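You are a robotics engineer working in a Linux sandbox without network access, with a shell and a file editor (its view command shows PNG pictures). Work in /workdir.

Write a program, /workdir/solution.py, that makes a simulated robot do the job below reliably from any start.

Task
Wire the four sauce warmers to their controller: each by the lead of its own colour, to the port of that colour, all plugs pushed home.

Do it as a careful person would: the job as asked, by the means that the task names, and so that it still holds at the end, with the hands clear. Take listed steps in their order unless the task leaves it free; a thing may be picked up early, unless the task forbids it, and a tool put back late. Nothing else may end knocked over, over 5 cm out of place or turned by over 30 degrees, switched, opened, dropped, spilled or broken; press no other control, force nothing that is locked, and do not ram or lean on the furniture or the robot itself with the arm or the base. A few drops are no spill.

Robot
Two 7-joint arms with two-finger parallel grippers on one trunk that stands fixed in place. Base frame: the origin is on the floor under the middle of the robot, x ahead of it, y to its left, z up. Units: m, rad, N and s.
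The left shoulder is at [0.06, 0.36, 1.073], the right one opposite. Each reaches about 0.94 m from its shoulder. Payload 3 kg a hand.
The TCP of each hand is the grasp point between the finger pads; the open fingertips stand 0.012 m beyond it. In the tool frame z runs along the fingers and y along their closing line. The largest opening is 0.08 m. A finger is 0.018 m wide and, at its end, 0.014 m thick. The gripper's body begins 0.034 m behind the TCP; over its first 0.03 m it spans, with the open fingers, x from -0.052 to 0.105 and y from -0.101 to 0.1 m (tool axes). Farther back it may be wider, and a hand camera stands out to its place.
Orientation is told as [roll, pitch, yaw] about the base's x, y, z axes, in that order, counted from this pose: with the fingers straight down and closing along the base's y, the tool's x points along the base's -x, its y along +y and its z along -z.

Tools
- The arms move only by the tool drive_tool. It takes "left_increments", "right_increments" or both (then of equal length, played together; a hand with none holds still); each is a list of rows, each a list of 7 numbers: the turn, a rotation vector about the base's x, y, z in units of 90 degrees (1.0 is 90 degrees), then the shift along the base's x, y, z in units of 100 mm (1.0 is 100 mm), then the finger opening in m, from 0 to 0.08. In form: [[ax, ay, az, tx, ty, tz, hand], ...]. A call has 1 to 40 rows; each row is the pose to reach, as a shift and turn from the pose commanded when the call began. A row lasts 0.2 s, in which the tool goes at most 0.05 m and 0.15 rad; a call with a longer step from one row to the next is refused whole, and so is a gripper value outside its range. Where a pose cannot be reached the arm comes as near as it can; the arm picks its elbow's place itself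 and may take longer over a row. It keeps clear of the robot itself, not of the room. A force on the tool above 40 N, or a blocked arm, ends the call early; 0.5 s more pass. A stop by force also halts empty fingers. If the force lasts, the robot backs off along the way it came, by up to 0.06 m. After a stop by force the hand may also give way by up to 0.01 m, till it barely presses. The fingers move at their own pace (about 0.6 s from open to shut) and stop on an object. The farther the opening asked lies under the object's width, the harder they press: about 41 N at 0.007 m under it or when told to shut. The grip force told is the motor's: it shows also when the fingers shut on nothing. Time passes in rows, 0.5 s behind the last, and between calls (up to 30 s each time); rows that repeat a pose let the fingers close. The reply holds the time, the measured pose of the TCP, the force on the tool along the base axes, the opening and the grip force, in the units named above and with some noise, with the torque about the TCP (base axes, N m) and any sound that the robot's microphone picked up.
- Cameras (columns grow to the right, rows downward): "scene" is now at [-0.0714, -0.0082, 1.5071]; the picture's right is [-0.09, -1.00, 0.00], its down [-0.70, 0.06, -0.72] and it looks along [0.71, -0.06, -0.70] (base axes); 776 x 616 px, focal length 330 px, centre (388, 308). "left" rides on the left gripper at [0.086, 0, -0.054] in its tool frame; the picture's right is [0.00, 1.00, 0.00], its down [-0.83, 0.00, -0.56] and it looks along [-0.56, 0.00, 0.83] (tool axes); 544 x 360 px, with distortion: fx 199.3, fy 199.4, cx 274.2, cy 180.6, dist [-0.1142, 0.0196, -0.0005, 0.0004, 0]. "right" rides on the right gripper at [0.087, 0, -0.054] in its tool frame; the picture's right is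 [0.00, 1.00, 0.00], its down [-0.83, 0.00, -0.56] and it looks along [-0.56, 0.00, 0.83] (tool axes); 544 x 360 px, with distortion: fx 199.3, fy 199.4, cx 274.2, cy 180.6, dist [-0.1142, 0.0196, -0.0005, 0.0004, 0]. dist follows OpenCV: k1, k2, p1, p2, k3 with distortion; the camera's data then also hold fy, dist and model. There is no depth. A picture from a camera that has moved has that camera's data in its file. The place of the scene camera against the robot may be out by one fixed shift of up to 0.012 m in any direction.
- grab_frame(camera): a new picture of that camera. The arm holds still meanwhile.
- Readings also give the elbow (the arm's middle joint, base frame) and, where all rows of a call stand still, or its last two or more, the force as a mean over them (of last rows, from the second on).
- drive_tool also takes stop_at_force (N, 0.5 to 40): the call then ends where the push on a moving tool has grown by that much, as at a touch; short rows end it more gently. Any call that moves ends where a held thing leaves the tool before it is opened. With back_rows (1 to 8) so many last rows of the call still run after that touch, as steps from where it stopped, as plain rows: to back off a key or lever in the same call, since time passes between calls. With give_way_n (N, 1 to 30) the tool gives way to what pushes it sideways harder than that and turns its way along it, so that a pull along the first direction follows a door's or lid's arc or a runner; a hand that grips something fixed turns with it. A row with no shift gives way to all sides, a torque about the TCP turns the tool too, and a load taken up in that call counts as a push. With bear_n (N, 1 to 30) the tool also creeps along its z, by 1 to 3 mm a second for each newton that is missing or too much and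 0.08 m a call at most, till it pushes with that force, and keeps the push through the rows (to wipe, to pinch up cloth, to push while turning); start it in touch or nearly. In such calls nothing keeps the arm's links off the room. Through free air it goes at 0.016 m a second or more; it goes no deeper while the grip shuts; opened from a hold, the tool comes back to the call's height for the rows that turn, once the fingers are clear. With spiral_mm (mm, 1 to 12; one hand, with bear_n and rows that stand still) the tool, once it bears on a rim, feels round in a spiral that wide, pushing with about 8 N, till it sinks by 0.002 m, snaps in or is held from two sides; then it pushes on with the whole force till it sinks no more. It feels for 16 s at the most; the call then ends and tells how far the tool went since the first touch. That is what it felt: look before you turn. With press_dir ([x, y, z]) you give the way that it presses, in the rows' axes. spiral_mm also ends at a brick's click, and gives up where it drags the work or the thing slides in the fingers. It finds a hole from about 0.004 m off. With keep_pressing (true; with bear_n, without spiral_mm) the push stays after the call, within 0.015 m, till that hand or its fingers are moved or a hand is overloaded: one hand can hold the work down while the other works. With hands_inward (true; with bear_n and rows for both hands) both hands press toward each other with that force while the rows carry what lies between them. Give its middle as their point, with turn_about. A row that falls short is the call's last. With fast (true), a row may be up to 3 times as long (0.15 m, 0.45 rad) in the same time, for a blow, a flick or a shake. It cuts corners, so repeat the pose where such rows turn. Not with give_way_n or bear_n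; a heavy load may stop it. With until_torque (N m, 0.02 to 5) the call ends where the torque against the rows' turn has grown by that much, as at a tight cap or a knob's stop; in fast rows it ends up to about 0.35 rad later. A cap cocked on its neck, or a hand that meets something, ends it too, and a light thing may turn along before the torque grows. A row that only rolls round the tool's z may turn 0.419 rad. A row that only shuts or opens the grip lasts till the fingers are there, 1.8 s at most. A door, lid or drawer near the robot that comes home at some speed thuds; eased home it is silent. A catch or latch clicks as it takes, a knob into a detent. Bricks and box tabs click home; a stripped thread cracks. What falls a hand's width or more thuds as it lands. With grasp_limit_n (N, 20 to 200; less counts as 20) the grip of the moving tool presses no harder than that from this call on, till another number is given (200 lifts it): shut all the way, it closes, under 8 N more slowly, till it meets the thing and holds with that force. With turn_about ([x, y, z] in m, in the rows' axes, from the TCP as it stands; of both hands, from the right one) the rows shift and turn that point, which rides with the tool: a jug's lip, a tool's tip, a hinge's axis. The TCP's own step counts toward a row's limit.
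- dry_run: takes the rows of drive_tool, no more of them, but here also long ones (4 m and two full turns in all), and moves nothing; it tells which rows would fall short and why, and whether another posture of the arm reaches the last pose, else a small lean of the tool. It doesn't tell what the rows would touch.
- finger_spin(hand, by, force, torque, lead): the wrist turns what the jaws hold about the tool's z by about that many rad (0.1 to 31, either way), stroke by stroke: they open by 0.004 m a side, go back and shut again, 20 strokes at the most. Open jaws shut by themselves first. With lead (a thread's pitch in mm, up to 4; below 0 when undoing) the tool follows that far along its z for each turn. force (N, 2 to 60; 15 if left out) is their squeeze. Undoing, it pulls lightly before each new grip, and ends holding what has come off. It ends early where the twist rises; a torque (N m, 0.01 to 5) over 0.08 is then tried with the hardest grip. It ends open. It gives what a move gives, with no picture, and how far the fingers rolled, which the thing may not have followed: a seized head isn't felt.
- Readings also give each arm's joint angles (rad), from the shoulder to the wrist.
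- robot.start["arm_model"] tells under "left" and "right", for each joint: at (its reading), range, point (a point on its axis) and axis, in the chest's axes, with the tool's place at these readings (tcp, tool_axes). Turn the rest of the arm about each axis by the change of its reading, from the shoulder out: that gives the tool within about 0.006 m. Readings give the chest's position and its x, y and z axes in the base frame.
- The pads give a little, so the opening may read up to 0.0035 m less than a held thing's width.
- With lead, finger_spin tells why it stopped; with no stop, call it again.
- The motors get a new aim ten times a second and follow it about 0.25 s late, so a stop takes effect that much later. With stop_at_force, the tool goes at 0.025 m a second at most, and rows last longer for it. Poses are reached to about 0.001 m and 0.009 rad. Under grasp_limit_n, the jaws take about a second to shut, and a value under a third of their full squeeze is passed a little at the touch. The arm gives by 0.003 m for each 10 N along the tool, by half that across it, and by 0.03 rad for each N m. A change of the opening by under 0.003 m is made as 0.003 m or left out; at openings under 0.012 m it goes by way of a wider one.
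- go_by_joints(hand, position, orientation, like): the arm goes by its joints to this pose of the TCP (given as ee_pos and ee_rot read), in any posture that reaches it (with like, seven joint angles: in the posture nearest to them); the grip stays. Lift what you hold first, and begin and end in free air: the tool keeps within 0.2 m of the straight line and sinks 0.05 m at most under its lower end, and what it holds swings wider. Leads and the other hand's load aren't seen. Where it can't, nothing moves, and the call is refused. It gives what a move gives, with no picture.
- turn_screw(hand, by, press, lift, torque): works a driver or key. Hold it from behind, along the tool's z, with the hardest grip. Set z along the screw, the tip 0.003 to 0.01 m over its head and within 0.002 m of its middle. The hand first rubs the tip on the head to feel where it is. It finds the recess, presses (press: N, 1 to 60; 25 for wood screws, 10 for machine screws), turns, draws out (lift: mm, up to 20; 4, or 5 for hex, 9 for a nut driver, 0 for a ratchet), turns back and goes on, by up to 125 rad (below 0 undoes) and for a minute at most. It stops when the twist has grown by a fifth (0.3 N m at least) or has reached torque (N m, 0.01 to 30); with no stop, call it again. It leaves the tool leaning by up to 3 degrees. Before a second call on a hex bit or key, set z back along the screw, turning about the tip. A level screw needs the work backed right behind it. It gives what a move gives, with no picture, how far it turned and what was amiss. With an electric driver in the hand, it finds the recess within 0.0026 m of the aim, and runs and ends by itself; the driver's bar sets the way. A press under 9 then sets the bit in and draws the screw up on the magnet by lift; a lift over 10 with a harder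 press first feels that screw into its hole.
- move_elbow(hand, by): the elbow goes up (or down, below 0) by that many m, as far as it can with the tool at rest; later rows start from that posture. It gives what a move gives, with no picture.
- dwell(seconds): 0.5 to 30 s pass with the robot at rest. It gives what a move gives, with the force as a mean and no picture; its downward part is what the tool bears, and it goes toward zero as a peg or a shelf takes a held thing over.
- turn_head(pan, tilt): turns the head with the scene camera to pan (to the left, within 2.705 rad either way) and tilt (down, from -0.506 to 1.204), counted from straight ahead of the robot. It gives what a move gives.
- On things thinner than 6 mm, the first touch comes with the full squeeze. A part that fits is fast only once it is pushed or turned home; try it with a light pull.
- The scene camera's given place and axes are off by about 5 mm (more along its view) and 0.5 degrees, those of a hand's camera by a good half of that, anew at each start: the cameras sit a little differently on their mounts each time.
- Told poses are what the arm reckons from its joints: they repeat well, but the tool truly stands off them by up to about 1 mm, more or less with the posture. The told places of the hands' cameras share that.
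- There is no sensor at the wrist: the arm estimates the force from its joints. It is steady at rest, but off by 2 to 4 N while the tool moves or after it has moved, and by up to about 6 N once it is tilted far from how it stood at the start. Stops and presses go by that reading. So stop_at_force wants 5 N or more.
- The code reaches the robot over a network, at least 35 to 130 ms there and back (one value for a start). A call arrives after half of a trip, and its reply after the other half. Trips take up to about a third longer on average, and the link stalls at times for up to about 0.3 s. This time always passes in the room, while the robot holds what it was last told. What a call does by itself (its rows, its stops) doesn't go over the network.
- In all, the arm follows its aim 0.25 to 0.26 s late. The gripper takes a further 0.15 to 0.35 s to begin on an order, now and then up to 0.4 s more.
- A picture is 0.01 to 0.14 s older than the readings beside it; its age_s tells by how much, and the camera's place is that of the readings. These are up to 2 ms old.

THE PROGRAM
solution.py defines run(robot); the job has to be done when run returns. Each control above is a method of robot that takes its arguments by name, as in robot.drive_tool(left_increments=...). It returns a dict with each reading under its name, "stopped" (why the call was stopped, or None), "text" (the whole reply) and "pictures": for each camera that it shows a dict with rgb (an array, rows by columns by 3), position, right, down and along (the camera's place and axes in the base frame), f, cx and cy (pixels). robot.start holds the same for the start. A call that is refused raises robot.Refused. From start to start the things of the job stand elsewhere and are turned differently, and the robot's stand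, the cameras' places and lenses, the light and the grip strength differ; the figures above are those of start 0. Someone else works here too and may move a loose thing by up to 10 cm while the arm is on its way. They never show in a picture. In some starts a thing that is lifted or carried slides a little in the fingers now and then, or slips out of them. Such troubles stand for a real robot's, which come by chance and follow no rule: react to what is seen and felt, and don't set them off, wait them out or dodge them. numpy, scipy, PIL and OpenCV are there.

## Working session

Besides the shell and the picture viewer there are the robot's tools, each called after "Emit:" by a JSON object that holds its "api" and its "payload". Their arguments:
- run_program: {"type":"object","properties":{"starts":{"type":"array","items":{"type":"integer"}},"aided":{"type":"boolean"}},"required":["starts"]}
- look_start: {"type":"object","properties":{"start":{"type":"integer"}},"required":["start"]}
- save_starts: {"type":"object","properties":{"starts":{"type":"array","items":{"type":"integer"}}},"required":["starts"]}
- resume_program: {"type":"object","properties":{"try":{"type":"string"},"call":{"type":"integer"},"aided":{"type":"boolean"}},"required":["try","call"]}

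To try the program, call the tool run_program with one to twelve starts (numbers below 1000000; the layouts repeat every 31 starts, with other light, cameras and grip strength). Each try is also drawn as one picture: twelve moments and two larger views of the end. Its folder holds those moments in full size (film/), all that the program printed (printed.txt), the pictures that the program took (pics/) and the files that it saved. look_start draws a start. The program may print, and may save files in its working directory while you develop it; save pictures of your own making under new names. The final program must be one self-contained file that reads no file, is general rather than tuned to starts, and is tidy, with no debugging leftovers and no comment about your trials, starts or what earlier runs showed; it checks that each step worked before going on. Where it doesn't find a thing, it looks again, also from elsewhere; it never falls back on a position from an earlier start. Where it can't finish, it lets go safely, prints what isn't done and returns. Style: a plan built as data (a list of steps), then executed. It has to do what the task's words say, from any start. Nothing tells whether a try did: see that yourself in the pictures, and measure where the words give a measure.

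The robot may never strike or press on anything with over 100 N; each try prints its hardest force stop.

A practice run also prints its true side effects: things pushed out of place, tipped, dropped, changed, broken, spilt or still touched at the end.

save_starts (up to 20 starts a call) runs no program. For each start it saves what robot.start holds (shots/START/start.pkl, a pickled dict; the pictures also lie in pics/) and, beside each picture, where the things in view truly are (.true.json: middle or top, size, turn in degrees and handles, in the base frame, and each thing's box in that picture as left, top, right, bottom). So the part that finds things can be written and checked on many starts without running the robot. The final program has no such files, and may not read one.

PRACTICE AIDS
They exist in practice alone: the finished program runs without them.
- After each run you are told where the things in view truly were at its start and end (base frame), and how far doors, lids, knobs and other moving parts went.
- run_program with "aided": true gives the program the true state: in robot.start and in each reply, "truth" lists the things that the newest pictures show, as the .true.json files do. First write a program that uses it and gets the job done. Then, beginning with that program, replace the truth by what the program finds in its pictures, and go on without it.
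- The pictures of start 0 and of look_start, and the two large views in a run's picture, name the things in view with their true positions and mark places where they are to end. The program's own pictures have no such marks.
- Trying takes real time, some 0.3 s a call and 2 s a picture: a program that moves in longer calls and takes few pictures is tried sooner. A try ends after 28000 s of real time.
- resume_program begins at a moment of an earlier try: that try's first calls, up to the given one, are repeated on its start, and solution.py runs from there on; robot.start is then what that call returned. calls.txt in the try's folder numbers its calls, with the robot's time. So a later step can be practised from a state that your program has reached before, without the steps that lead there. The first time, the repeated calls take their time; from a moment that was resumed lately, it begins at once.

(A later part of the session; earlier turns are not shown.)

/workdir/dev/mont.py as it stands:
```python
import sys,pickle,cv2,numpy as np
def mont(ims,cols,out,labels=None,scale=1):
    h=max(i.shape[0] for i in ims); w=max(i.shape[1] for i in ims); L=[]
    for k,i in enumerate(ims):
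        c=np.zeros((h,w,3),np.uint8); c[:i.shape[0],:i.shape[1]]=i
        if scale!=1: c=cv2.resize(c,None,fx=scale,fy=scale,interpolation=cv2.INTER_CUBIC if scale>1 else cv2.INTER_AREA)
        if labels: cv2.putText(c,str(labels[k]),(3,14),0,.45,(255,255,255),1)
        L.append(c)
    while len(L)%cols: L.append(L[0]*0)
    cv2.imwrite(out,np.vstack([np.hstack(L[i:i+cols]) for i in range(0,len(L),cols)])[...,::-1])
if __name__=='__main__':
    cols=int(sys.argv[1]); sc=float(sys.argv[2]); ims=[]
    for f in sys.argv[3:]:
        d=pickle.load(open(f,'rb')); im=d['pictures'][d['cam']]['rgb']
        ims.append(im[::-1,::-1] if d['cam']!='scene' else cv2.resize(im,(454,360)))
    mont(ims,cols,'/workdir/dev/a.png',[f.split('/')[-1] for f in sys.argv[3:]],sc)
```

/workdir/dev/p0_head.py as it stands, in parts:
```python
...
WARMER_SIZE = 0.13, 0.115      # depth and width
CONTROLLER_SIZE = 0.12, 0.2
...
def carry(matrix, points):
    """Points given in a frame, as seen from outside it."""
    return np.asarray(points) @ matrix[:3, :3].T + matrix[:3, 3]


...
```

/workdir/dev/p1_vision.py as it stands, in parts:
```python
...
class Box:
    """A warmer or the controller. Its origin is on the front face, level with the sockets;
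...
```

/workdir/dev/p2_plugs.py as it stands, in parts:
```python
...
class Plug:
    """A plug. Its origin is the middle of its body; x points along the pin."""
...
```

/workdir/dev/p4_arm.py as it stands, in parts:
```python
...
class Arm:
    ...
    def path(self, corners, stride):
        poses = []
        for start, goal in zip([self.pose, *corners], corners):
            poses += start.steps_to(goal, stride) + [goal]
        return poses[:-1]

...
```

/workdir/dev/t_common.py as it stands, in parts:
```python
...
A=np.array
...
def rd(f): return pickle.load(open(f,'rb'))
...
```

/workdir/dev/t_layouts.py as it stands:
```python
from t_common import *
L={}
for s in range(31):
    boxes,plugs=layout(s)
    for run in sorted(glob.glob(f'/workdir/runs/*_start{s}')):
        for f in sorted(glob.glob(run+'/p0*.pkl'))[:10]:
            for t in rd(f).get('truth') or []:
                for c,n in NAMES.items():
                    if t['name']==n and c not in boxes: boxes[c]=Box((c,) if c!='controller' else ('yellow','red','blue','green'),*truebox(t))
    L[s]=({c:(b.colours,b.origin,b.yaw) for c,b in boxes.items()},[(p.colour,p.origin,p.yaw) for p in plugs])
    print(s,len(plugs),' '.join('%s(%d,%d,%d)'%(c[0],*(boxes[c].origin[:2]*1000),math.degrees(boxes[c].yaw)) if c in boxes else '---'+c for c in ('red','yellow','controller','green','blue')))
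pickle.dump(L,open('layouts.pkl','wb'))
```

Emit:
{"api": "run_program", "payload": {"starts": [4,8,11,12,14,16,18,19,21,22,24,26], "aided": true}}

```text
start 4: the program ran to its end; ended at 28 s after 30 calls; force stops 0; side effects: none; picture: runs/014_start4/film.png
truly, at the start (base frame, m): red lead middle [0.574, -0.278, 0.742]; red plug middle [0.542, -0.131, 0.746], turned 75.0 degrees; red plug middle [0.584, -0.129, 0.746], turned 2.0 degrees; yellow lead middle [0.605, 0.265, 0.742]; yellow plug middle [0.538, 0.13, 0.746], turned 163.0 degrees; yellow plug middle [0.58, 0.116, 0.746], turned -53.0 degrees; green lead middle [0.615, -0.265, 0.744]; green plug middle [0.646, -0.117, 0.746], turned 60.0 degrees; green plug middle [0.682, -0.132, 0.746], turned -27.0 degrees; blue lead middle [0.707, 0.114, 0.742]; blue plug middle [0.634, -0.013, 0.746], turned -117.0 degrees; blue plug middle [0.673, -0.033, 0.746], turned -117.0 degrees; curry warmer middle [0.833, 0.199, 0.808], turned -88.0 degrees; gravy warmer middle [0.853, 0.347, 0.808], turned -77.0 degrees; pesto warmer middle [0.843, -0.186, 0.808], turned -90.0 degrees
truly, at the end (base frame, m): red lead middle [0.574, -0.278, 0.742]; red plug middle [0.542, -0.131, 0.746], turned 75.0 degrees; red plug middle [0.584, -0.129, 0.746], turned 2.0 degrees; yellow lead middle [0.605, 0.265, 0.742]; yellow plug middle [0.538, 0.13, 0.746], turned 163.0 degrees; yellow plug middle [0.58, 0.116, 0.746], turned -53.0 degrees; green lead middle [0.615, -0.265, 0.744]; green plug middle [0.646, -0.117, 0.746], turned 60.0 degrees; green plug middle [0.682, -0.132, 0.746], turned -27.0 degrees; blue lead middle [0.707, 0.114, 0.742]; blue plug middle [0.634, -0.013, 0.746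], turned -117.0 degrees; blue plug middle [0.673, -0.033, 0.746], turned -117.0 degrees; curry warmer middle [0.833, 0.199, 0.808], turned -88.0 degrees; pesto warmer middle [0.843, -0.186, 0.808], turned -90.0 degrees; gravy warmer middle [0.853, 0.347, 0.808], turned -77.0 degrees; cream warmer middle [0.896, -0.345, 0.808], turned -103.0 degrees

start 8: the program ran to its end; ended at 30 s after 30 calls; force stops 0; side effects: none; picture: runs/014_start8/film.png
truly, at the start (base frame, m): red lead middle [0.551, -0.364, 0.742]; red plug middle [0.53, -0.215, 0.746], turned -75.0 degrees; red plug middle [0.574, -0.215, 0.746], turned 4.0 degrees; yellow lead middle [0.545, 0.157, 0.742]; yellow plug middle [0.543, 0.005, 0.746], turned 48.0 degrees; yellow plug middle [0.586, 0.012, 0.746], turned 100.0 degrees; green lead middle [0.625, -0.258, 0.742]; green plug middle [0.569, -0.115, 0.746], turned 107.0 degrees; green plug middle [0.613, -0.113, 0.746], turned 74.0 degrees; blue lead middle [0.626, 0.128, 0.742]; blue plug middle [0.653, -0.018, 0.746], turned -52.0 degrees; blue plug middle [0.696, -0.008, 0.746], turned 106.0 degrees; curry warmer middle [0.815, 0.081, 0.808], turned -96.0 degrees; gravy warmer middle [0.829, 0.243, 0.808], turned -81.0 degrees
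truly, at the end (base frame, m): red lead middle [0.551, -0.364, 0.742]; red plug middle [0.53, -0.215, 0.746], turned -75.0 degrees; red plug middle [0.574, -0.215, 0.746], turned 4.0 degrees; yellow lead middle [0.545, 0.157, 0.742]; yellow plug middle [0.543, 0.005, 0.746], turned 48.0 degrees; yellow plug middle [0.586, 0.012, 0.746], turned 100.0 degrees; green lead middle [0.625, -0.258, 0.742]; green plug middle [0.569, -0.115, 0.746], turned 107.0 degrees; green plug middle [0.613, -0.113, 0.746], turned 74.0 degrees; blue lead middle [0.626, 0.128, 0.742]; blue plug middle [0.653, -0.018, 0.746], turned -52.0 degrees; blue plug middle [0.696, -0.008, 0.746], turned 106.0 degrees; pesto warmer middle [0.768, -0.302, 0.808], turned -92.0 degrees; gravy warmer middle [0.829, 0.243, 0.808], turned -81.0 degrees; warmer controller middle [0.802, -0.107, 0.771], turned -89.0 degrees; curry warmer middle [0.815, 0.081, 0.808], turned -96.0 degrees

start 11: the program ran to its end; ended at 28 s after 30 calls; force stops 0; side effects: none; picture: runs/014_start11/film.png
truly, at the start (base frame, m): red lead middle [0.641, -0.188, 0.742]; red plug middle [0.609, -0.04, 0.746], turned -71.0 degrees; red plug middle [0.653, -0.037, 0.746], turned 8.0 degrees; yellow lead middle [0.673, 0.248, 0.742]; yellow plug middle [0.711, 0.115, 0.746], turned 69.0 degrees; yellow plug middle [0.755, 0.118, 0.746], turned 110.0 degrees; green lead middle [0.757, -0.18, 0.742]; green plug middle [0.712, -0.049, 0.746], turned 171.0 degrees; green plug middle [0.75, -0.026, 0.746], turned 102.0 degrees; blue lead middle [0.717, 0.412, 0.742]; blue plug middle [0.701, 0.267, 0.746], turned 73.0 degrees; blue plug middle [0.744, 0.261, 0.746], turned 86.0 degrees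; cream warmer middle [0.852, -0.225, 0.808], turned -94.0 degrees; pesto warmer middle [0.86, -0.09, 0.808], turned -90.0 degrees
truly, at the end (base frame, m): red lead middle [0.641, -0.188, 0.742]; red plug middle [0.609, -0.04, 0.746], turned -71.0 degrees; red plug middle [0.653, -0.037, 0.746], turned 8.0 degrees; yellow lead middle [0.673, 0.248, 0.742]; yellow plug middle [0.711, 0.115, 0.746], turned 69.0 degrees; yellow plug middle [0.755, 0.118, 0.746], turned 110.0 degrees; green lead middle [0.757, -0.18, 0.742]; green plug middle [0.712, -0.049, 0.746], turned 171.0 degrees; green plug middle [0.75, -0.026, 0.746], turned 102.0 degrees; blue lead middle [0.717, 0.412, 0.742]; blue plug middle [0.701, 0.267, 0.746], turned 73.0 degrees; blue plug middle [0.744, 0.261, 0.746], turned 86.0 degrees; curry warmer middle [0.846, 0.283, 0.808], turned -85.0 degrees; cream warmer middle [0.852, -0.225, 0.808], turned -94.0 degrees; pesto warmer middle [0.86, -0.09, 0.808], turned -90.0 degrees; gravy warmer middle [0.836, 0.453, 0.808], turned -79.0 degrees

start 12: the program ran to its end; ended at 30 s after 30 calls; force stops 0; side effects: none; picture: runs/014_start12/film.png
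truly, at the start (base frame, m): red lead middle [0.639, -0.091, 0.742]; red plug middle [0.655, 0.043, 0.746], turned 127.0 degrees; red plug middle [0.699, 0.05, 0.746], turned 63.0 degrees; yellow lead middle [0.526, 0.247, 0.742]; yellow plug middle [0.542, 0.097, 0.746], turned -173.0 degrees; yellow plug middle [0.584, 0.108, 0.746], turned -157.0 degrees; green lead middle [0.667, -0.23, 0.742]; green plug middle [0.67, -0.079, 0.746], turned 178.0 degrees; green plug middle [0.713, -0.087, 0.746], turned -10.0 degrees; blue lead middle [0.6, 0.314, 0.742]; blue plug middle [0.65, 0.172, 0.746], turned -140.0 degrees; blue plug middle [0.689, 0.192, 0.746], turned -1.0 degrees; pesto warmer middle [0.813, -0.132, 0.808], turned -89.0 degrees; cream warmer middle [0.865, -0.283, 0.808], turned -90.0 degrees; gravy warmer middle [0.81, 0.385, 0.808], turned -90.0 degrees; curry warmer middle [0.826, 0.239, 0.808], turned -90.0 degrees
truly, at the end (base frame, m): red lead middle [0.639, -0.091, 0.742]; red plug middle [0.655, 0.043, 0.746], turned 127.0 degrees; red plug middle [0.699, 0.05, 0.746], turned 63.0 degrees; yellow lead middle [0.526, 0.247, 0.742]; yellow plug middle [0.542, 0.097, 0.746], turned -173.0 degrees; yellow plug middle [0.584, 0.108, 0.746], turned -157.0 degrees; green lead middle [0.667, -0.23, 0.742]; green plug middle [0.67, -0.079, 0.746], turned 178.0 degrees; green plug middle [0.713, -0.087, 0.746], turned -10.0 degrees; blue lead middle [0.6, 0.314, 0.742]; blue plug middle [0.65, 0.172, 0.746], turned -140.0 degrees; blue plug middle [0.689, 0.192, 0.746], turned -1.0 degrees; curry warmer middle [0.826, 0.239, 0.808], turned -90.0 degrees; pesto warmer middle [0.813, -0.132, 0.808], turned -89.0 degrees; gravy warmer middle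 [0.81, 0.385, 0.808], turned -90.0 degrees; cream warmer middle [0.865, -0.283, 0.808], turned -90.0 degrees

start 14: the program ran to its end; ended at 29 s after 30 calls; force stops 0; side effects: none; picture: runs/014_start14/film.png
truly, at the start (base frame, m): red lead middle [0.588, -0.176, 0.742]; red plug middle [0.653, -0.04, 0.746], turned -109.0 degrees; red plug middle [0.689, -0.064, 0.746], turned -30.0 degrees; yellow lead middle [0.519, 0.17, 0.741]; yellow plug middle [0.557, 0.023, 0.746], turned -157.0 degrees; yellow plug middle [0.597, 0.041, 0.746], turned -154.0 degrees; green lead middle [0.664, -0.377, 0.742]; green plug middle [0.655, -0.226, 0.746], turned -161.0 degrees; green plug middle [0.699, -0.23, 0.746], turned -5.0 degrees; blue lead middle [0.627, 0.181, 0.742]; blue plug middle [0.646, 0.031, 0.746], turned -153.0 degrees; blue plug middle [0.688, 0.043, 0.746], turned -14.0 degrees; curry warmer middle [0.799, 0.148, 0.808], turned -84.0 degrees; gravy warmer middle [0.797, 0.304, 0.808], turned -76.0 degrees; pesto warmer middle [0.813, -0.234, 0.808], turned -89.0 degrees
truly, at the end (base frame, m): red lead middle [0.588, -0.176, 0.742]; red plug middle [0.653, -0.04, 0.746], turned -109.0 degrees; red plug middle [0.689, -0.064, 0.746], turned -30.0 degrees; yellow lead middle [0.519, 0.17, 0.741]; yellow plug middle [0.557, 0.023, 0.746], turned -157.0 degrees; yellow plug middle [0.597, 0.041, 0.746], turned -154.0 degrees; green lead middle [0.664, -0.377, 0.742]; green plug middle [0.655, -0.226, 0.746], turned -161.0 degrees; green plug middle [0.699, -0.23, 0.746], turned -5.0 degrees; blue lead middle [0.627, 0.181, 0.742]; blue plug middle [0.646, 0.031, 0.746], turned -153.0 degrees; blue plug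 middle [0.688, 0.043, 0.746], turned -14.0 degrees; gravy warmer middle [0.797, 0.304, 0.808], turned -76.0 degrees; pesto warmer middle [0.813, -0.234, 0.808], turned -89.0 degrees; curry warmer middle [0.799, 0.148, 0.808], turned -84.0 degrees; warmer controller middle [0.845, -0.047, 0.771], turned -87.0 degrees

start 16: the program ran to its end; ended at 28 s after 30 calls; force stops 0; side effects: none; picture: runs/014_start16/film.png
truly, at the start (base frame, m): red lead middle [0.603, -0.103, 0.755]; red plug middle [0.616, 0.041, 0.746], turned -3.0 degrees; red plug middle [0.653, 0.04, 0.746], turned -22.0 degrees; yellow lead middle [0.587, 0.348, 0.743]; yellow plug middle [0.532, 0.206, 0.746], turned 118.0 degrees; yellow plug middle [0.575, 0.197, 0.746], turned -114.0 degrees; green lead middle [0.681, -0.218, 0.742]; green plug middle [0.644, -0.073, 0.746], turned -122.0 degrees; green plug middle [0.686, -0.067, 0.746], turned 117.0 degrees; blue lead middle [0.629, 0.297, 0.743]; blue plug middle [0.633, 0.15, 0.746], turned -163.0 degrees; blue plug middle [0.677, 0.151, 0.746], turned 175.0 degrees; pesto warmer middle [0.8, -0.139, 0.808], turned -96.0 degrees; cream warmer middle [0.809, -0.29, 0.808], turned -102.0 degrees; curry warmer middle [0.841, 0.226, 0.808], turned -84.0 degrees; warmer controller middle [0.781, 0.044, 0.771], turned -92.0 degrees
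truly, at the end (base frame, m): red lead middle [0.603, -0.103, 0.755]; red plug middle [0.616, 0.041, 0.746], turned -3.0 degrees; red plug middle [0.653, 0.04, 0.746], turned -22.0 degrees; yellow lead middle [0.587, 0.348, 0.743]; yellow plug middle [0.532, 0.206, 0.746], turned 118.0 degrees; yellow plug middle [0.575, 0.197, 0.746], turned -114.0 degrees; green lead middle [0.681, -0.218, 0.742]; green plug middle [0.644, -0.073, 0.746], turned -122.0 degrees; green plug middle [0.686, -0.067, 0.746], turned 117.0 degrees; blue lead middle [0.629, 0.297, 0.743]; blue plug middle [0.633, 0.15, 0.746], turned -163.0 degrees; blue plug middle [0.677, 0.151, 0.746], turned 175.0 degrees; cream warmer middle [0.809, -0.29, 0.808], turned -102.0 degrees; pesto warmer middle [0.8, -0.139, 0.808], turned -96.0 degrees; curry warmer middle [0.841, 0.226, 0.808], turned -84.0 degrees; warmer controller middle [0.781, 0.044, 0.771], turned -92.0 degrees

start 18: the program ran to its end; ended at 27 s after 30 calls; force stops 0; side effects: none; picture: runs/014_start18/film.png
truly, at the start (base frame, m): red lead middle [0.642, -0.141, 0.742]; red plug middle [0.59, -0.013, 0.746], turned 143.0 degrees; red plug middle [0.626, 0.012, 0.746], turned 98.0 degrees; yellow lead middle [0.488, 0.203, 0.727]; yellow plug middle [0.541, 0.064, 0.746], turned -113.0 degrees; yellow plug middle [0.579, 0.086, 0.746], turned -103.0 degrees; green lead middle [0.701, -0.303, 0.742]; green plug middle [0.676, -0.154, 0.746], turned -154.0 degrees; green plug middle [0.72, -0.154, 0.746], turned 1.0 degrees; blue lead middle [0.656, 0.272, 0.742]; blue plug middle [0.627, 0.124, 0.746], turned -171.0 degrees; blue plug middle [0.671, 0.122, 0.746], turned -32.0 degrees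; curry warmer middle [0.862, 0.18, 0.808], turned -91.0 degrees; pesto warmer middle [0.813, -0.184, 0.808], turned -91.0 degrees; cream warmer middle [0.817, -0.34, 0.808], turned -103.0 degrees; gravy warmer middle [0.887, 0.327, 0.808], turned -92.0 degrees
truly, at the end (base frame, m): red lead middle [0.642, -0.141, 0.742]; red plug middle [0.59, -0.013, 0.746], turned 143.0 degrees; red plug middle [0.626, 0.012, 0.746], turned 98.0 degrees; yellow lead middle [0.488, 0.203, 0.727]; yellow plug middle [0.541, 0.064, 0.746], turned -113.0 degrees; yellow plug middle [0.579, 0.086, 0.746], turned -103.0 degrees; green lead middle [0.701, -0.303, 0.742]; green plug middle [0.676, -0.154, 0.746], turned -154.0 degrees; green plug middle [0.72, -0.154, 0.746], turned 1.0 degrees; blue lead middle [0.656, 0.272, 0.742]; blue plug middle [0.627, 0.124, 0.746], turned -171.0 degrees; blue plug middle [0.671, 0.122, 0.746], turned -32.0 degrees; pesto warmer middle [0.813, -0.184, 0.808], turned -91.0 degrees; cream warmer middle [0.817, -0.34, 0.808], turned -103.0 degrees; curry warmer middle [0.862, 0.18, 0.808], turned -91.0 degrees; gravy warmer middle [0.887, 0.327, 0.808], turned -92.0 degrees

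start 19: the program ran to its end; ended at 29 s after 30 calls; force stops 0; side effects: none; picture: runs/014_start19/film.png
truly, at the start (base frame, m): red lead middle [0.571, -0.348, 0.742]; red plug middle [0.545, -0.199, 0.746], turned -73.0 degrees; red plug middle [0.589, -0.198, 0.746], turned 6.0 degrees; yellow lead middle [0.609, 0.226, 0.743]; yellow plug middle [0.558, 0.084, 0.746], turned 155.0 degrees; yellow plug middle [0.6, 0.076, 0.746], turned 106.0 degrees; green lead middle [0.693, -0.332, 0.742]; green plug middle [0.639, -0.191, 0.746], turned -143.0 degrees; green plug middle [0.682, -0.181, 0.746], turned 13.0 degrees; blue lead middle [0.67, 0.249, 0.743]; blue plug middle [0.67, 0.101, 0.746], turned -19.0 degrees; blue plug middle [0.712, 0.103, 0.746], turned 28.0 degrees; pesto warmer middle [0.866, -0.247, 0.808], turned -93.0 degrees; cream warmer middle [0.853, -0.386, 0.808], turned -86.0 degrees; curry warmer middle [0.839, 0.138, 0.808], turned -95.0 degrees; gravy warmer middle [0.832, 0.281, 0.808], turned -84.0 degrees
truly, at the end (base frame, m): red lead middle [0.571, -0.348, 0.742]; red plug middle [0.545, -0.199, 0.746], turned -73.0 degrees; red plug middle [0.589, -0.198, 0.746], turned 6.0 degrees; yellow lead middle [0.609, 0.226, 0.743]; yellow plug middle [0.558, 0.084, 0.746], turned 155.0 degrees; yellow plug middle [0.6, 0.076, 0.746], turned 106.0 degrees; green lead middle [0.693, -0.332, 0.742]; green plug middle [0.639, -0.191, 0.746], turned -143.0 degrees; green plug middle [0.682, -0.181, 0.746], turned 13.0 degrees; blue lead middle [0.67, 0.249, 0.743]; blue plug middle [0.67, 0.101, 0.746], turned -19.0 degrees; blue plug middle [0.712, 0.103, 0.746], turned 28.0 degrees; gravy warmer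 middle [0.832, 0.281, 0.808], turned -84.0 degrees; curry warmer middle [0.839, 0.138, 0.808], turned -95.0 degrees; pesto warmer middle [0.866, -0.247, 0.808], turned -93.0 degrees; cream warmer middle [0.853, -0.386, 0.808], turned -86.0 degrees

start 21: the program ran to its end; ended at 28 s after 30 calls; force stops 0; side effects: none; picture: runs/014_start21/film.png
truly, at the start (base frame, m): red lead middle [0.638, -0.122, 0.742]; red plug middle [0.67, 0.0, 0.746], turned 175.0 degrees; red plug middle [0.714, 0.009, 0.746], turned 71.0 degrees; yellow lead middle [0.667, 0.307, 0.742]; yellow plug middle [0.658, 0.156, 0.747], turned -88.0 degrees; yellow plug middle [0.7, 0.159, 0.746], turned 175.0 degrees; green lead middle [0.661, -0.138, 0.744]; green plug middle [0.589, -0.011, 0.746], turned 99.0 degrees; green plug middle [0.627, 0.011, 0.746], turned 150.0 degrees; blue lead middle [0.617, 0.215, 0.742]; blue plug middle [0.67, 0.074, 0.746], turned 166.0 degrees; blue plug middle [0.708, 0.095, 0.746], turned 143.0 degrees; curry warmer middle [0.835, 0.184, 0.808], turned -88.0 degrees; gravy warmer middle [0.825, 0.336, 0.808], turned -92.0 degrees; pesto warmer middle [0.805, -0.183, 0.808], turned -87.0 degrees; warmer controller middle [0.839, -0.002, 0.771], turned -95.0 degrees
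truly, at the end (base frame, m): red lead middle [0.638, -0.122, 0.742]; red plug middle [0.67, 0.0, 0.746], turned 175.0 degrees; red plug middle [0.714, 0.009, 0.746], turned 71.0 degrees; yellow lead middle [0.667, 0.307, 0.742]; yellow plug middle [0.658, 0.156, 0.747], turned -88.0 degrees; yellow plug middle [0.7, 0.159, 0.746], turned 175.0 degrees; green lead middle [0.661, -0.138, 0.744]; green plug middle [0.589, -0.011, 0.746], turned 99.0 degrees; green plug middle [0.627, 0.011, 0.746], turned 150.0 degrees; blue lead middle [0.617, 0.215, 0.742]; blue plug middle [0.67, 0.074, 0.746], turned 166.0 degrees; blue plug middle [0.708, 0.095, 0.746], turned 143.0 degrees; pesto warmer middle [0.805, -0.183, 0.808], turned -87.0 degrees; gravy warmer middle [0.825, 0.336, 0.808], turned -92.0 degrees; curry warmer middle [0.835, 0.184, 0.808], turned -88.0 degrees; cream warmer middle [0.838, -0.327, 0.808], turned -91.0 degrees

start 22: the program ran to its end; ended at 27 s after 30 calls; force stops 0; side effects: none; picture: runs/014_start22/film.png
truly, at the start (base frame, m): red lead middle [0.619, -0.157, 0.742]; red plug middle [0.602, -0.007, 0.746], turned -77.0 degrees; red plug middle [0.646, -0.008, 0.746], turned 2.0 degrees; yellow lead middle [0.63, 0.284, 0.744]; yellow plug middle [0.55, 0.158, 0.746], turned 7.0 degrees; yellow plug middle [0.588, 0.137, 0.746], turned -8.0 degrees; green lead middle [0.691, -0.294, 0.742]; green plug middle [0.659, -0.147, 0.746], turned -152.0 degrees; green plug middle [0.703, -0.144, 0.746], turned 3.0 degrees; blue lead middle [0.653, 0.268, 0.744]; blue plug middle [0.666, 0.116, 0.746], turned -82.0 degrees; blue plug middle [0.705, 0.13, 0.746], turned 54.0 degrees; gravy warmer middle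 [0.783, 0.328, 0.808], turned -85.0 degrees; curry warmer middle [0.812, 0.175, 0.808], turned -83.0 degrees; pesto warmer middle [0.806, -0.193, 0.808], turned -95.0 degrees
truly, at the end (base frame, m): red lead middle [0.619, -0.157, 0.742]; red plug middle [0.602, -0.007, 0.746], turned -77.0 degrees; red plug middle [0.646, -0.008, 0.746], turned 2.0 degrees; yellow lead middle [0.63, 0.284, 0.744]; yellow plug middle [0.55, 0.158, 0.746], turned 7.0 degrees; yellow plug middle [0.588, 0.137, 0.746], turned -8.0 degrees; green lead middle [0.691, -0.294, 0.742]; green plug middle [0.659, -0.147, 0.746], turned -152.0 degrees; green plug middle [0.703, -0.144, 0.746], turned 3.0 degrees; blue lead middle [0.653, 0.268, 0.744]; blue plug middle [0.666, 0.116, 0.746], turned -82.0 degrees; blue plug middle [0.705, 0.13, 0.746], turned 54.0 degrees; gravy warmer middle [0.783, 0.328, 0.808], turned -85.0 degrees; pesto warmer middle [0.806, -0.193, 0.808], turned -95.0 degrees; curry warmer middle [0.812, 0.175, 0.808], turned -83.0 degrees; cream warmer middle [0.885, -0.334, 0.808], turned -91.0 degrees

start 24: the program ran to its end; ended at 28 s after 30 calls; force stops 0; side effects: none; picture: runs/014_start24/film.png
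truly, at the start (base frame, m): red lead middle [0.58, -0.253, 0.743]; red plug middle [0.574, -0.102, 0.747], turned -98.0 degrees; red plug middle [0.622, -0.107, 0.746], turned 25.0 degrees; yellow lead middle [0.611, 0.379, 0.742]; yellow plug middle [0.617, 0.228, 0.746], turned -169.0 degrees; yellow plug middle [0.66, 0.236, 0.746], turned -24.0 degrees; green lead middle [0.59, -0.067, 0.742]; green plug middle [0.638, 0.076, 0.746], turned -55.0 degrees; green plug middle [0.677, 0.056, 0.746], turned 14.0 degrees; blue lead middle [0.713, 0.299, 0.742]; blue plug middle [0.66, 0.158, 0.746], turned 180.0 degrees; blue plug middle [0.704, 0.149, 0.746], turned -41.0 degrees; pesto warmer middle [0.85, -0.126, 0.808], turned -83.0 degrees; curry warmer middle [0.86, 0.24, 0.808], turned -90.0 degrees; gravy warmer middle [0.84, 0.382, 0.808], turned -85.0 degrees; warmer controller middle [0.832, 0.06, 0.771], turned -84.0 degrees
truly, at the end (base frame, m): red lead middle [0.58, -0.253, 0.743]; red plug middle [0.574, -0.102, 0.747], turned -98.0 degrees; red plug middle [0.622, -0.107, 0.746], turned 25.0 degrees; yellow lead middle [0.611, 0.379, 0.742]; yellow plug middle [0.617, 0.228, 0.746], turned -169.0 degrees; yellow plug middle [0.66, 0.236, 0.746], turned -24.0 degrees; green lead middle [0.59, -0.067, 0.742]; green plug middle [0.638, 0.076, 0.746], turned -55.0 degrees; green plug middle [0.677, 0.056, 0.746], turned 14.0 degrees; blue lead middle [0.713, 0.299, 0.742]; blue plug middle [0.66, 0.158, 0.746], turned 180.0 degrees; blue plug middle [0.704, 0.149, 0.746], turned -41.0 degrees; curry warmer middle [0.86, 0.24, 0.808], turned -90.0 degrees; gravy warmer middle [0.84, 0.382, 0.808], turned -85.0 degrees; pesto warmer middle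 [0.85, -0.126, 0.808], turned -83.0 degrees; warmer controller middle [0.832, 0.06, 0.771], turned -84.0 degrees

start 26: the program ran to its end; ended at 27 s after 30 calls; force stops 0; side effects: none; picture: runs/014_start26/film.png
truly, at the start (base frame, m): red lead middle [0.54, -0.151, 0.742]; red plug middle [0.567, -0.003, 0.746], turned -22.0 degrees; red plug middle [0.609, -0.017, 0.746], turned -14.0 degrees; yellow lead middle [0.565, 0.214, 0.742]; yellow plug middle [0.534, 0.066, 0.746], turned 177.0 degrees; yellow plug middle [0.578, 0.063, 0.746], turned -38.0 degrees; green lead middle [0.591, -0.235, 0.742]; green plug middle [0.622, -0.087, 0.746], turned -176.0 degrees; green plug middle [0.663, -0.102, 0.746], turned -20.0 degrees; blue lead middle [0.657, 0.275, 0.742]; blue plug middle [0.638, 0.125, 0.746], turned -167.0 degrees; blue plug middle [0.682, 0.126, 0.746], turned -28.0 degrees; pesto warmer middle [0.762, -0.19, 0.808], turned -94.0 degrees; curry warmer middle [0.789, 0.19, 0.808], turned -97.0 degrees; warmer controller middle [0.773, 0.007, 0.771], turned -87.0 degrees; cream warmer middle [0.92, -0.315, 0.808], turned -95.0 degrees
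truly, at the end (base frame, m): red lead middle [0.54, -0.151, 0.742]; red plug middle [0.567, -0.003, 0.746], turned -22.0 degrees; red plug middle [0.609, -0.017, 0.746], turned -14.0 degrees; yellow lead middle [0.565, 0.214, 0.742]; yellow plug middle [0.534, 0.066, 0.746], turned 177.0 degrees; yellow plug middle [0.578, 0.063, 0.746], turned -38.0 degrees; green lead middle [0.591, -0.235, 0.742]; green plug middle [0.622, -0.087, 0.746], turned -176.0 degrees; green plug middle [0.663, -0.102, 0.746], turned -20.0 degrees; blue lead middle [0.657, 0.275, 0.742]; blue plug middle [0.638, 0.125, 0.746], turned -167.0 degrees; blue plug middle [0.682, 0.126, 0.746], turned -28.0 degrees; pesto warmer middle [0.762, -0.19, 0.808], turned -94.0 degrees; curry warmer middle [0.789, 0.19, 0.808], turned -97.0 degrees; gravy warmer middle [0.884, 0.347, 0.808], turned -73.0 degrees; warmer controller middle [0.773, 0.007, 0.771], turned -87.0 degrees
```

```bash
cd /workdir/dev && sed -i 's/\[:10\]:/[:16]:/' t_layouts.py && python3 t_layouts.py | grep -e "---\|^8 \|^11 \|^26 \|^24 \|^14 \|^0 " ; python3 mont.py 3 1.15 ../runs/014_start8/p010* ../runs/014_start8/p012* ../runs/014_start8/p014* ../runs/014_start26/p008* ../runs/014_start26/p010* ../runs/014_start26/p012*
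```

```text
0 8 r(786,288,6) y(794,140,0) c(778,-54,10) g(854,-237,1) b(898,-368,-21)
8 8 r(764,232,9) y(750,87,-6) c(742,-108,1) g(703,-299,-2) b(882,-392,4)
11 8 r(772,440,11) y(781,277,5) c(801,100,-4) g(794,-90,0) b(787,-220,-4)
14 8 r(733,288,14) y(734,141,6) c(785,-50,3) g(748,-235,1) b(850,-383,-10)
24 8 r(775,376,5) y(794,240,0) c(772,53,6) g(785,-133,7) b(875,-265,-6)
25 8 ---red y(764,234,-2) c(748,50,-5) g(742,-133,-4) b(750,-279,-13)
26 8 r(821,327,17) y(724,197,-7) c(713,3,3) g(697,-185,-4) b(855,-309,-5)
27 8 ---red y(705,194,-4) c(715,-5,4) g(721,-180,1) b(764,-321,3)
30 8 ---red y(792,238,-3) c(772,55,-4) g(744,-130,-1) b(792,-279,-6)
```

View /workdir/dev/a.png

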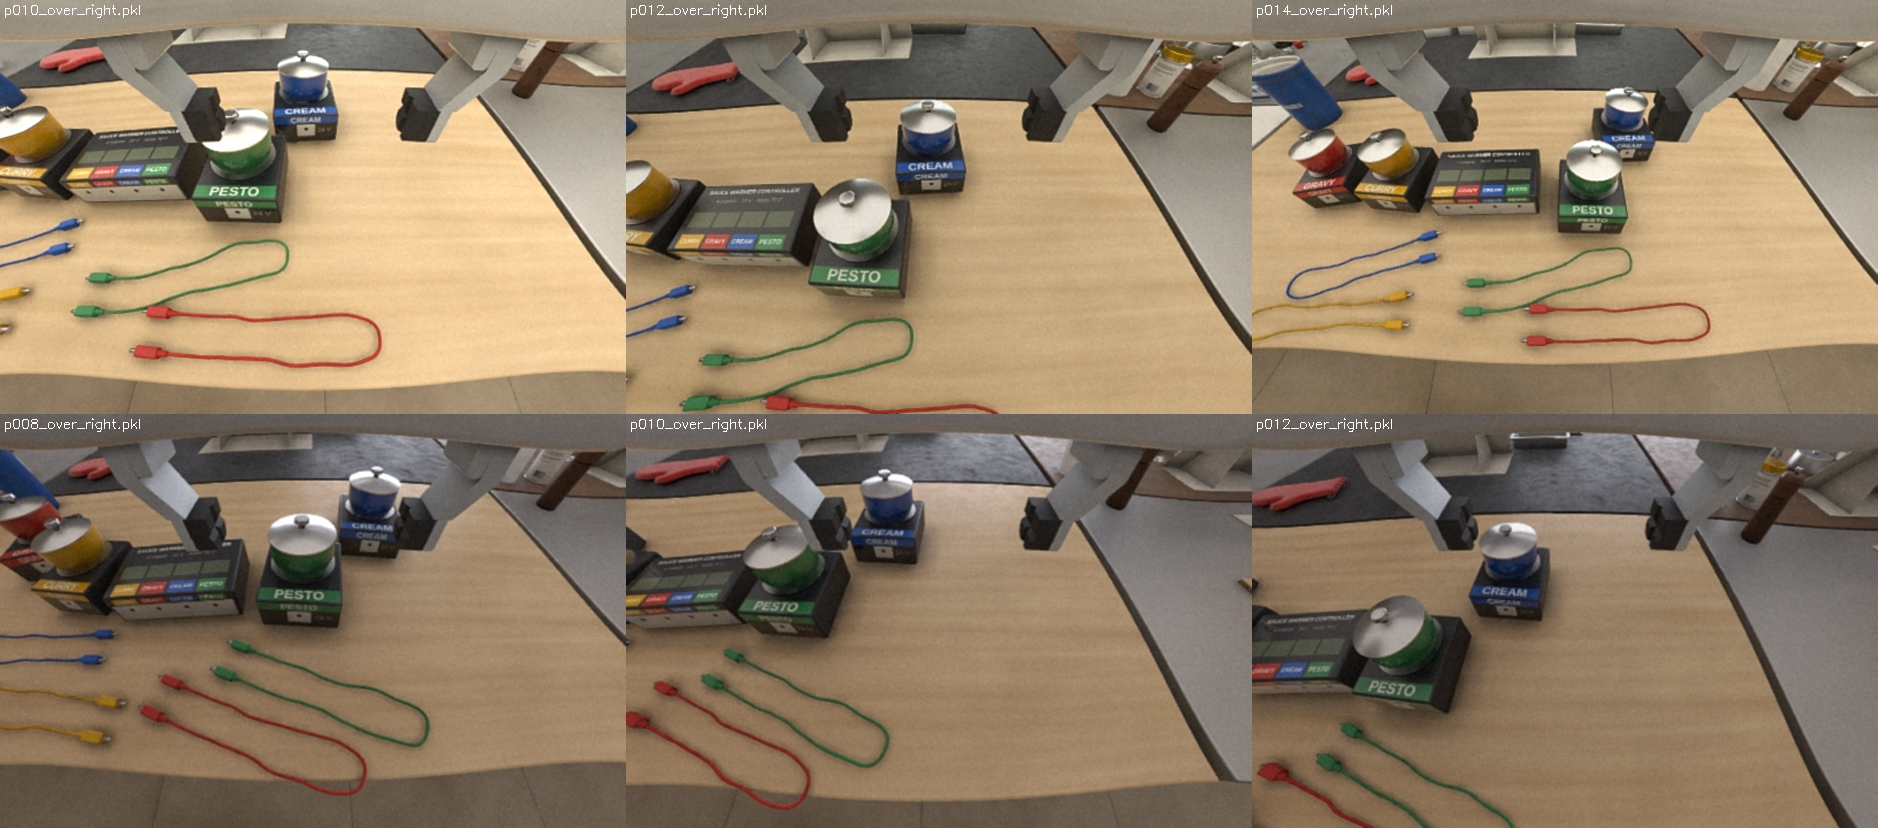

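```bash
cd /workdir/dev && cat >> t_common.py <<'E'
def full_layout(s):
    B,P=rd('/workdir/dev/layouts.pkl')[s]
    return {c:Box(*b) for c,b in B.items()},[Plug(*p) for p in P]
BGR={'red':(220,40,40),'yellow':(220,170,0),'green':(30,150,60),'blue':(40,80,230),'controller':(60,60,60)}
def draw_layout(boxes,plugs,sc=330,cable=True):
    im=np.full((int(.58*sc),int(1.12*sc),3),235,np.uint8)
    px=lambda p:np.round(np.stack([(.56-A(p)[...,1])*sc,(1.04-A(p)[...,0])*sc],-1)*16).astype(np.int32)
    for c,b in boxes.items():
        d,w=WARMER_SIZE if b.is_warmer else CONTROLLER_SIZE
        cv2.fillPoly(im,[px(carry(b.place,[[0,-w/2,0],[0,w/2,0],[d,w/2,0],[d,-w/2,0]]))],tuple(int(.5*k+110) for k in BGR[c]),cv2.LINE_AA,4)
    for p in plugs:
        cv2.fillPoly(im,[px(carry(p.place,[[-.0135,-.0065,0],[-.0135,.0065,0],[.0135,.0065,0],[.0235,0,0],[.0135,-.0065,0]]))],BGR[p.colour],cv2.LINE_AA,4)
        if cable: cv2.polylines(im,[px(carry(p.place,[[0,0,0],[-.27,0,0]]))],False,BGR[p.colour],1,cv2.LINE_AA,4)
    cv2.rectangle(im,(0,0),(im.shape[1]-1,im.shape[0]-1),(0,0,0))
    return im
E
python3 - <<'E'
import sys; sys.path.insert(0,'/workdir/dev')
from t_common import *
ims=[]
for s in range(31):
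    im=draw_layout(*full_layout(s)); cv2.putText(im,str(s),(4,16),0,.55,(0,0,0),1); ims.append(im)
mont(ims,5,'/workdir/dev/a.png')
E
```

```text
(no output)
```

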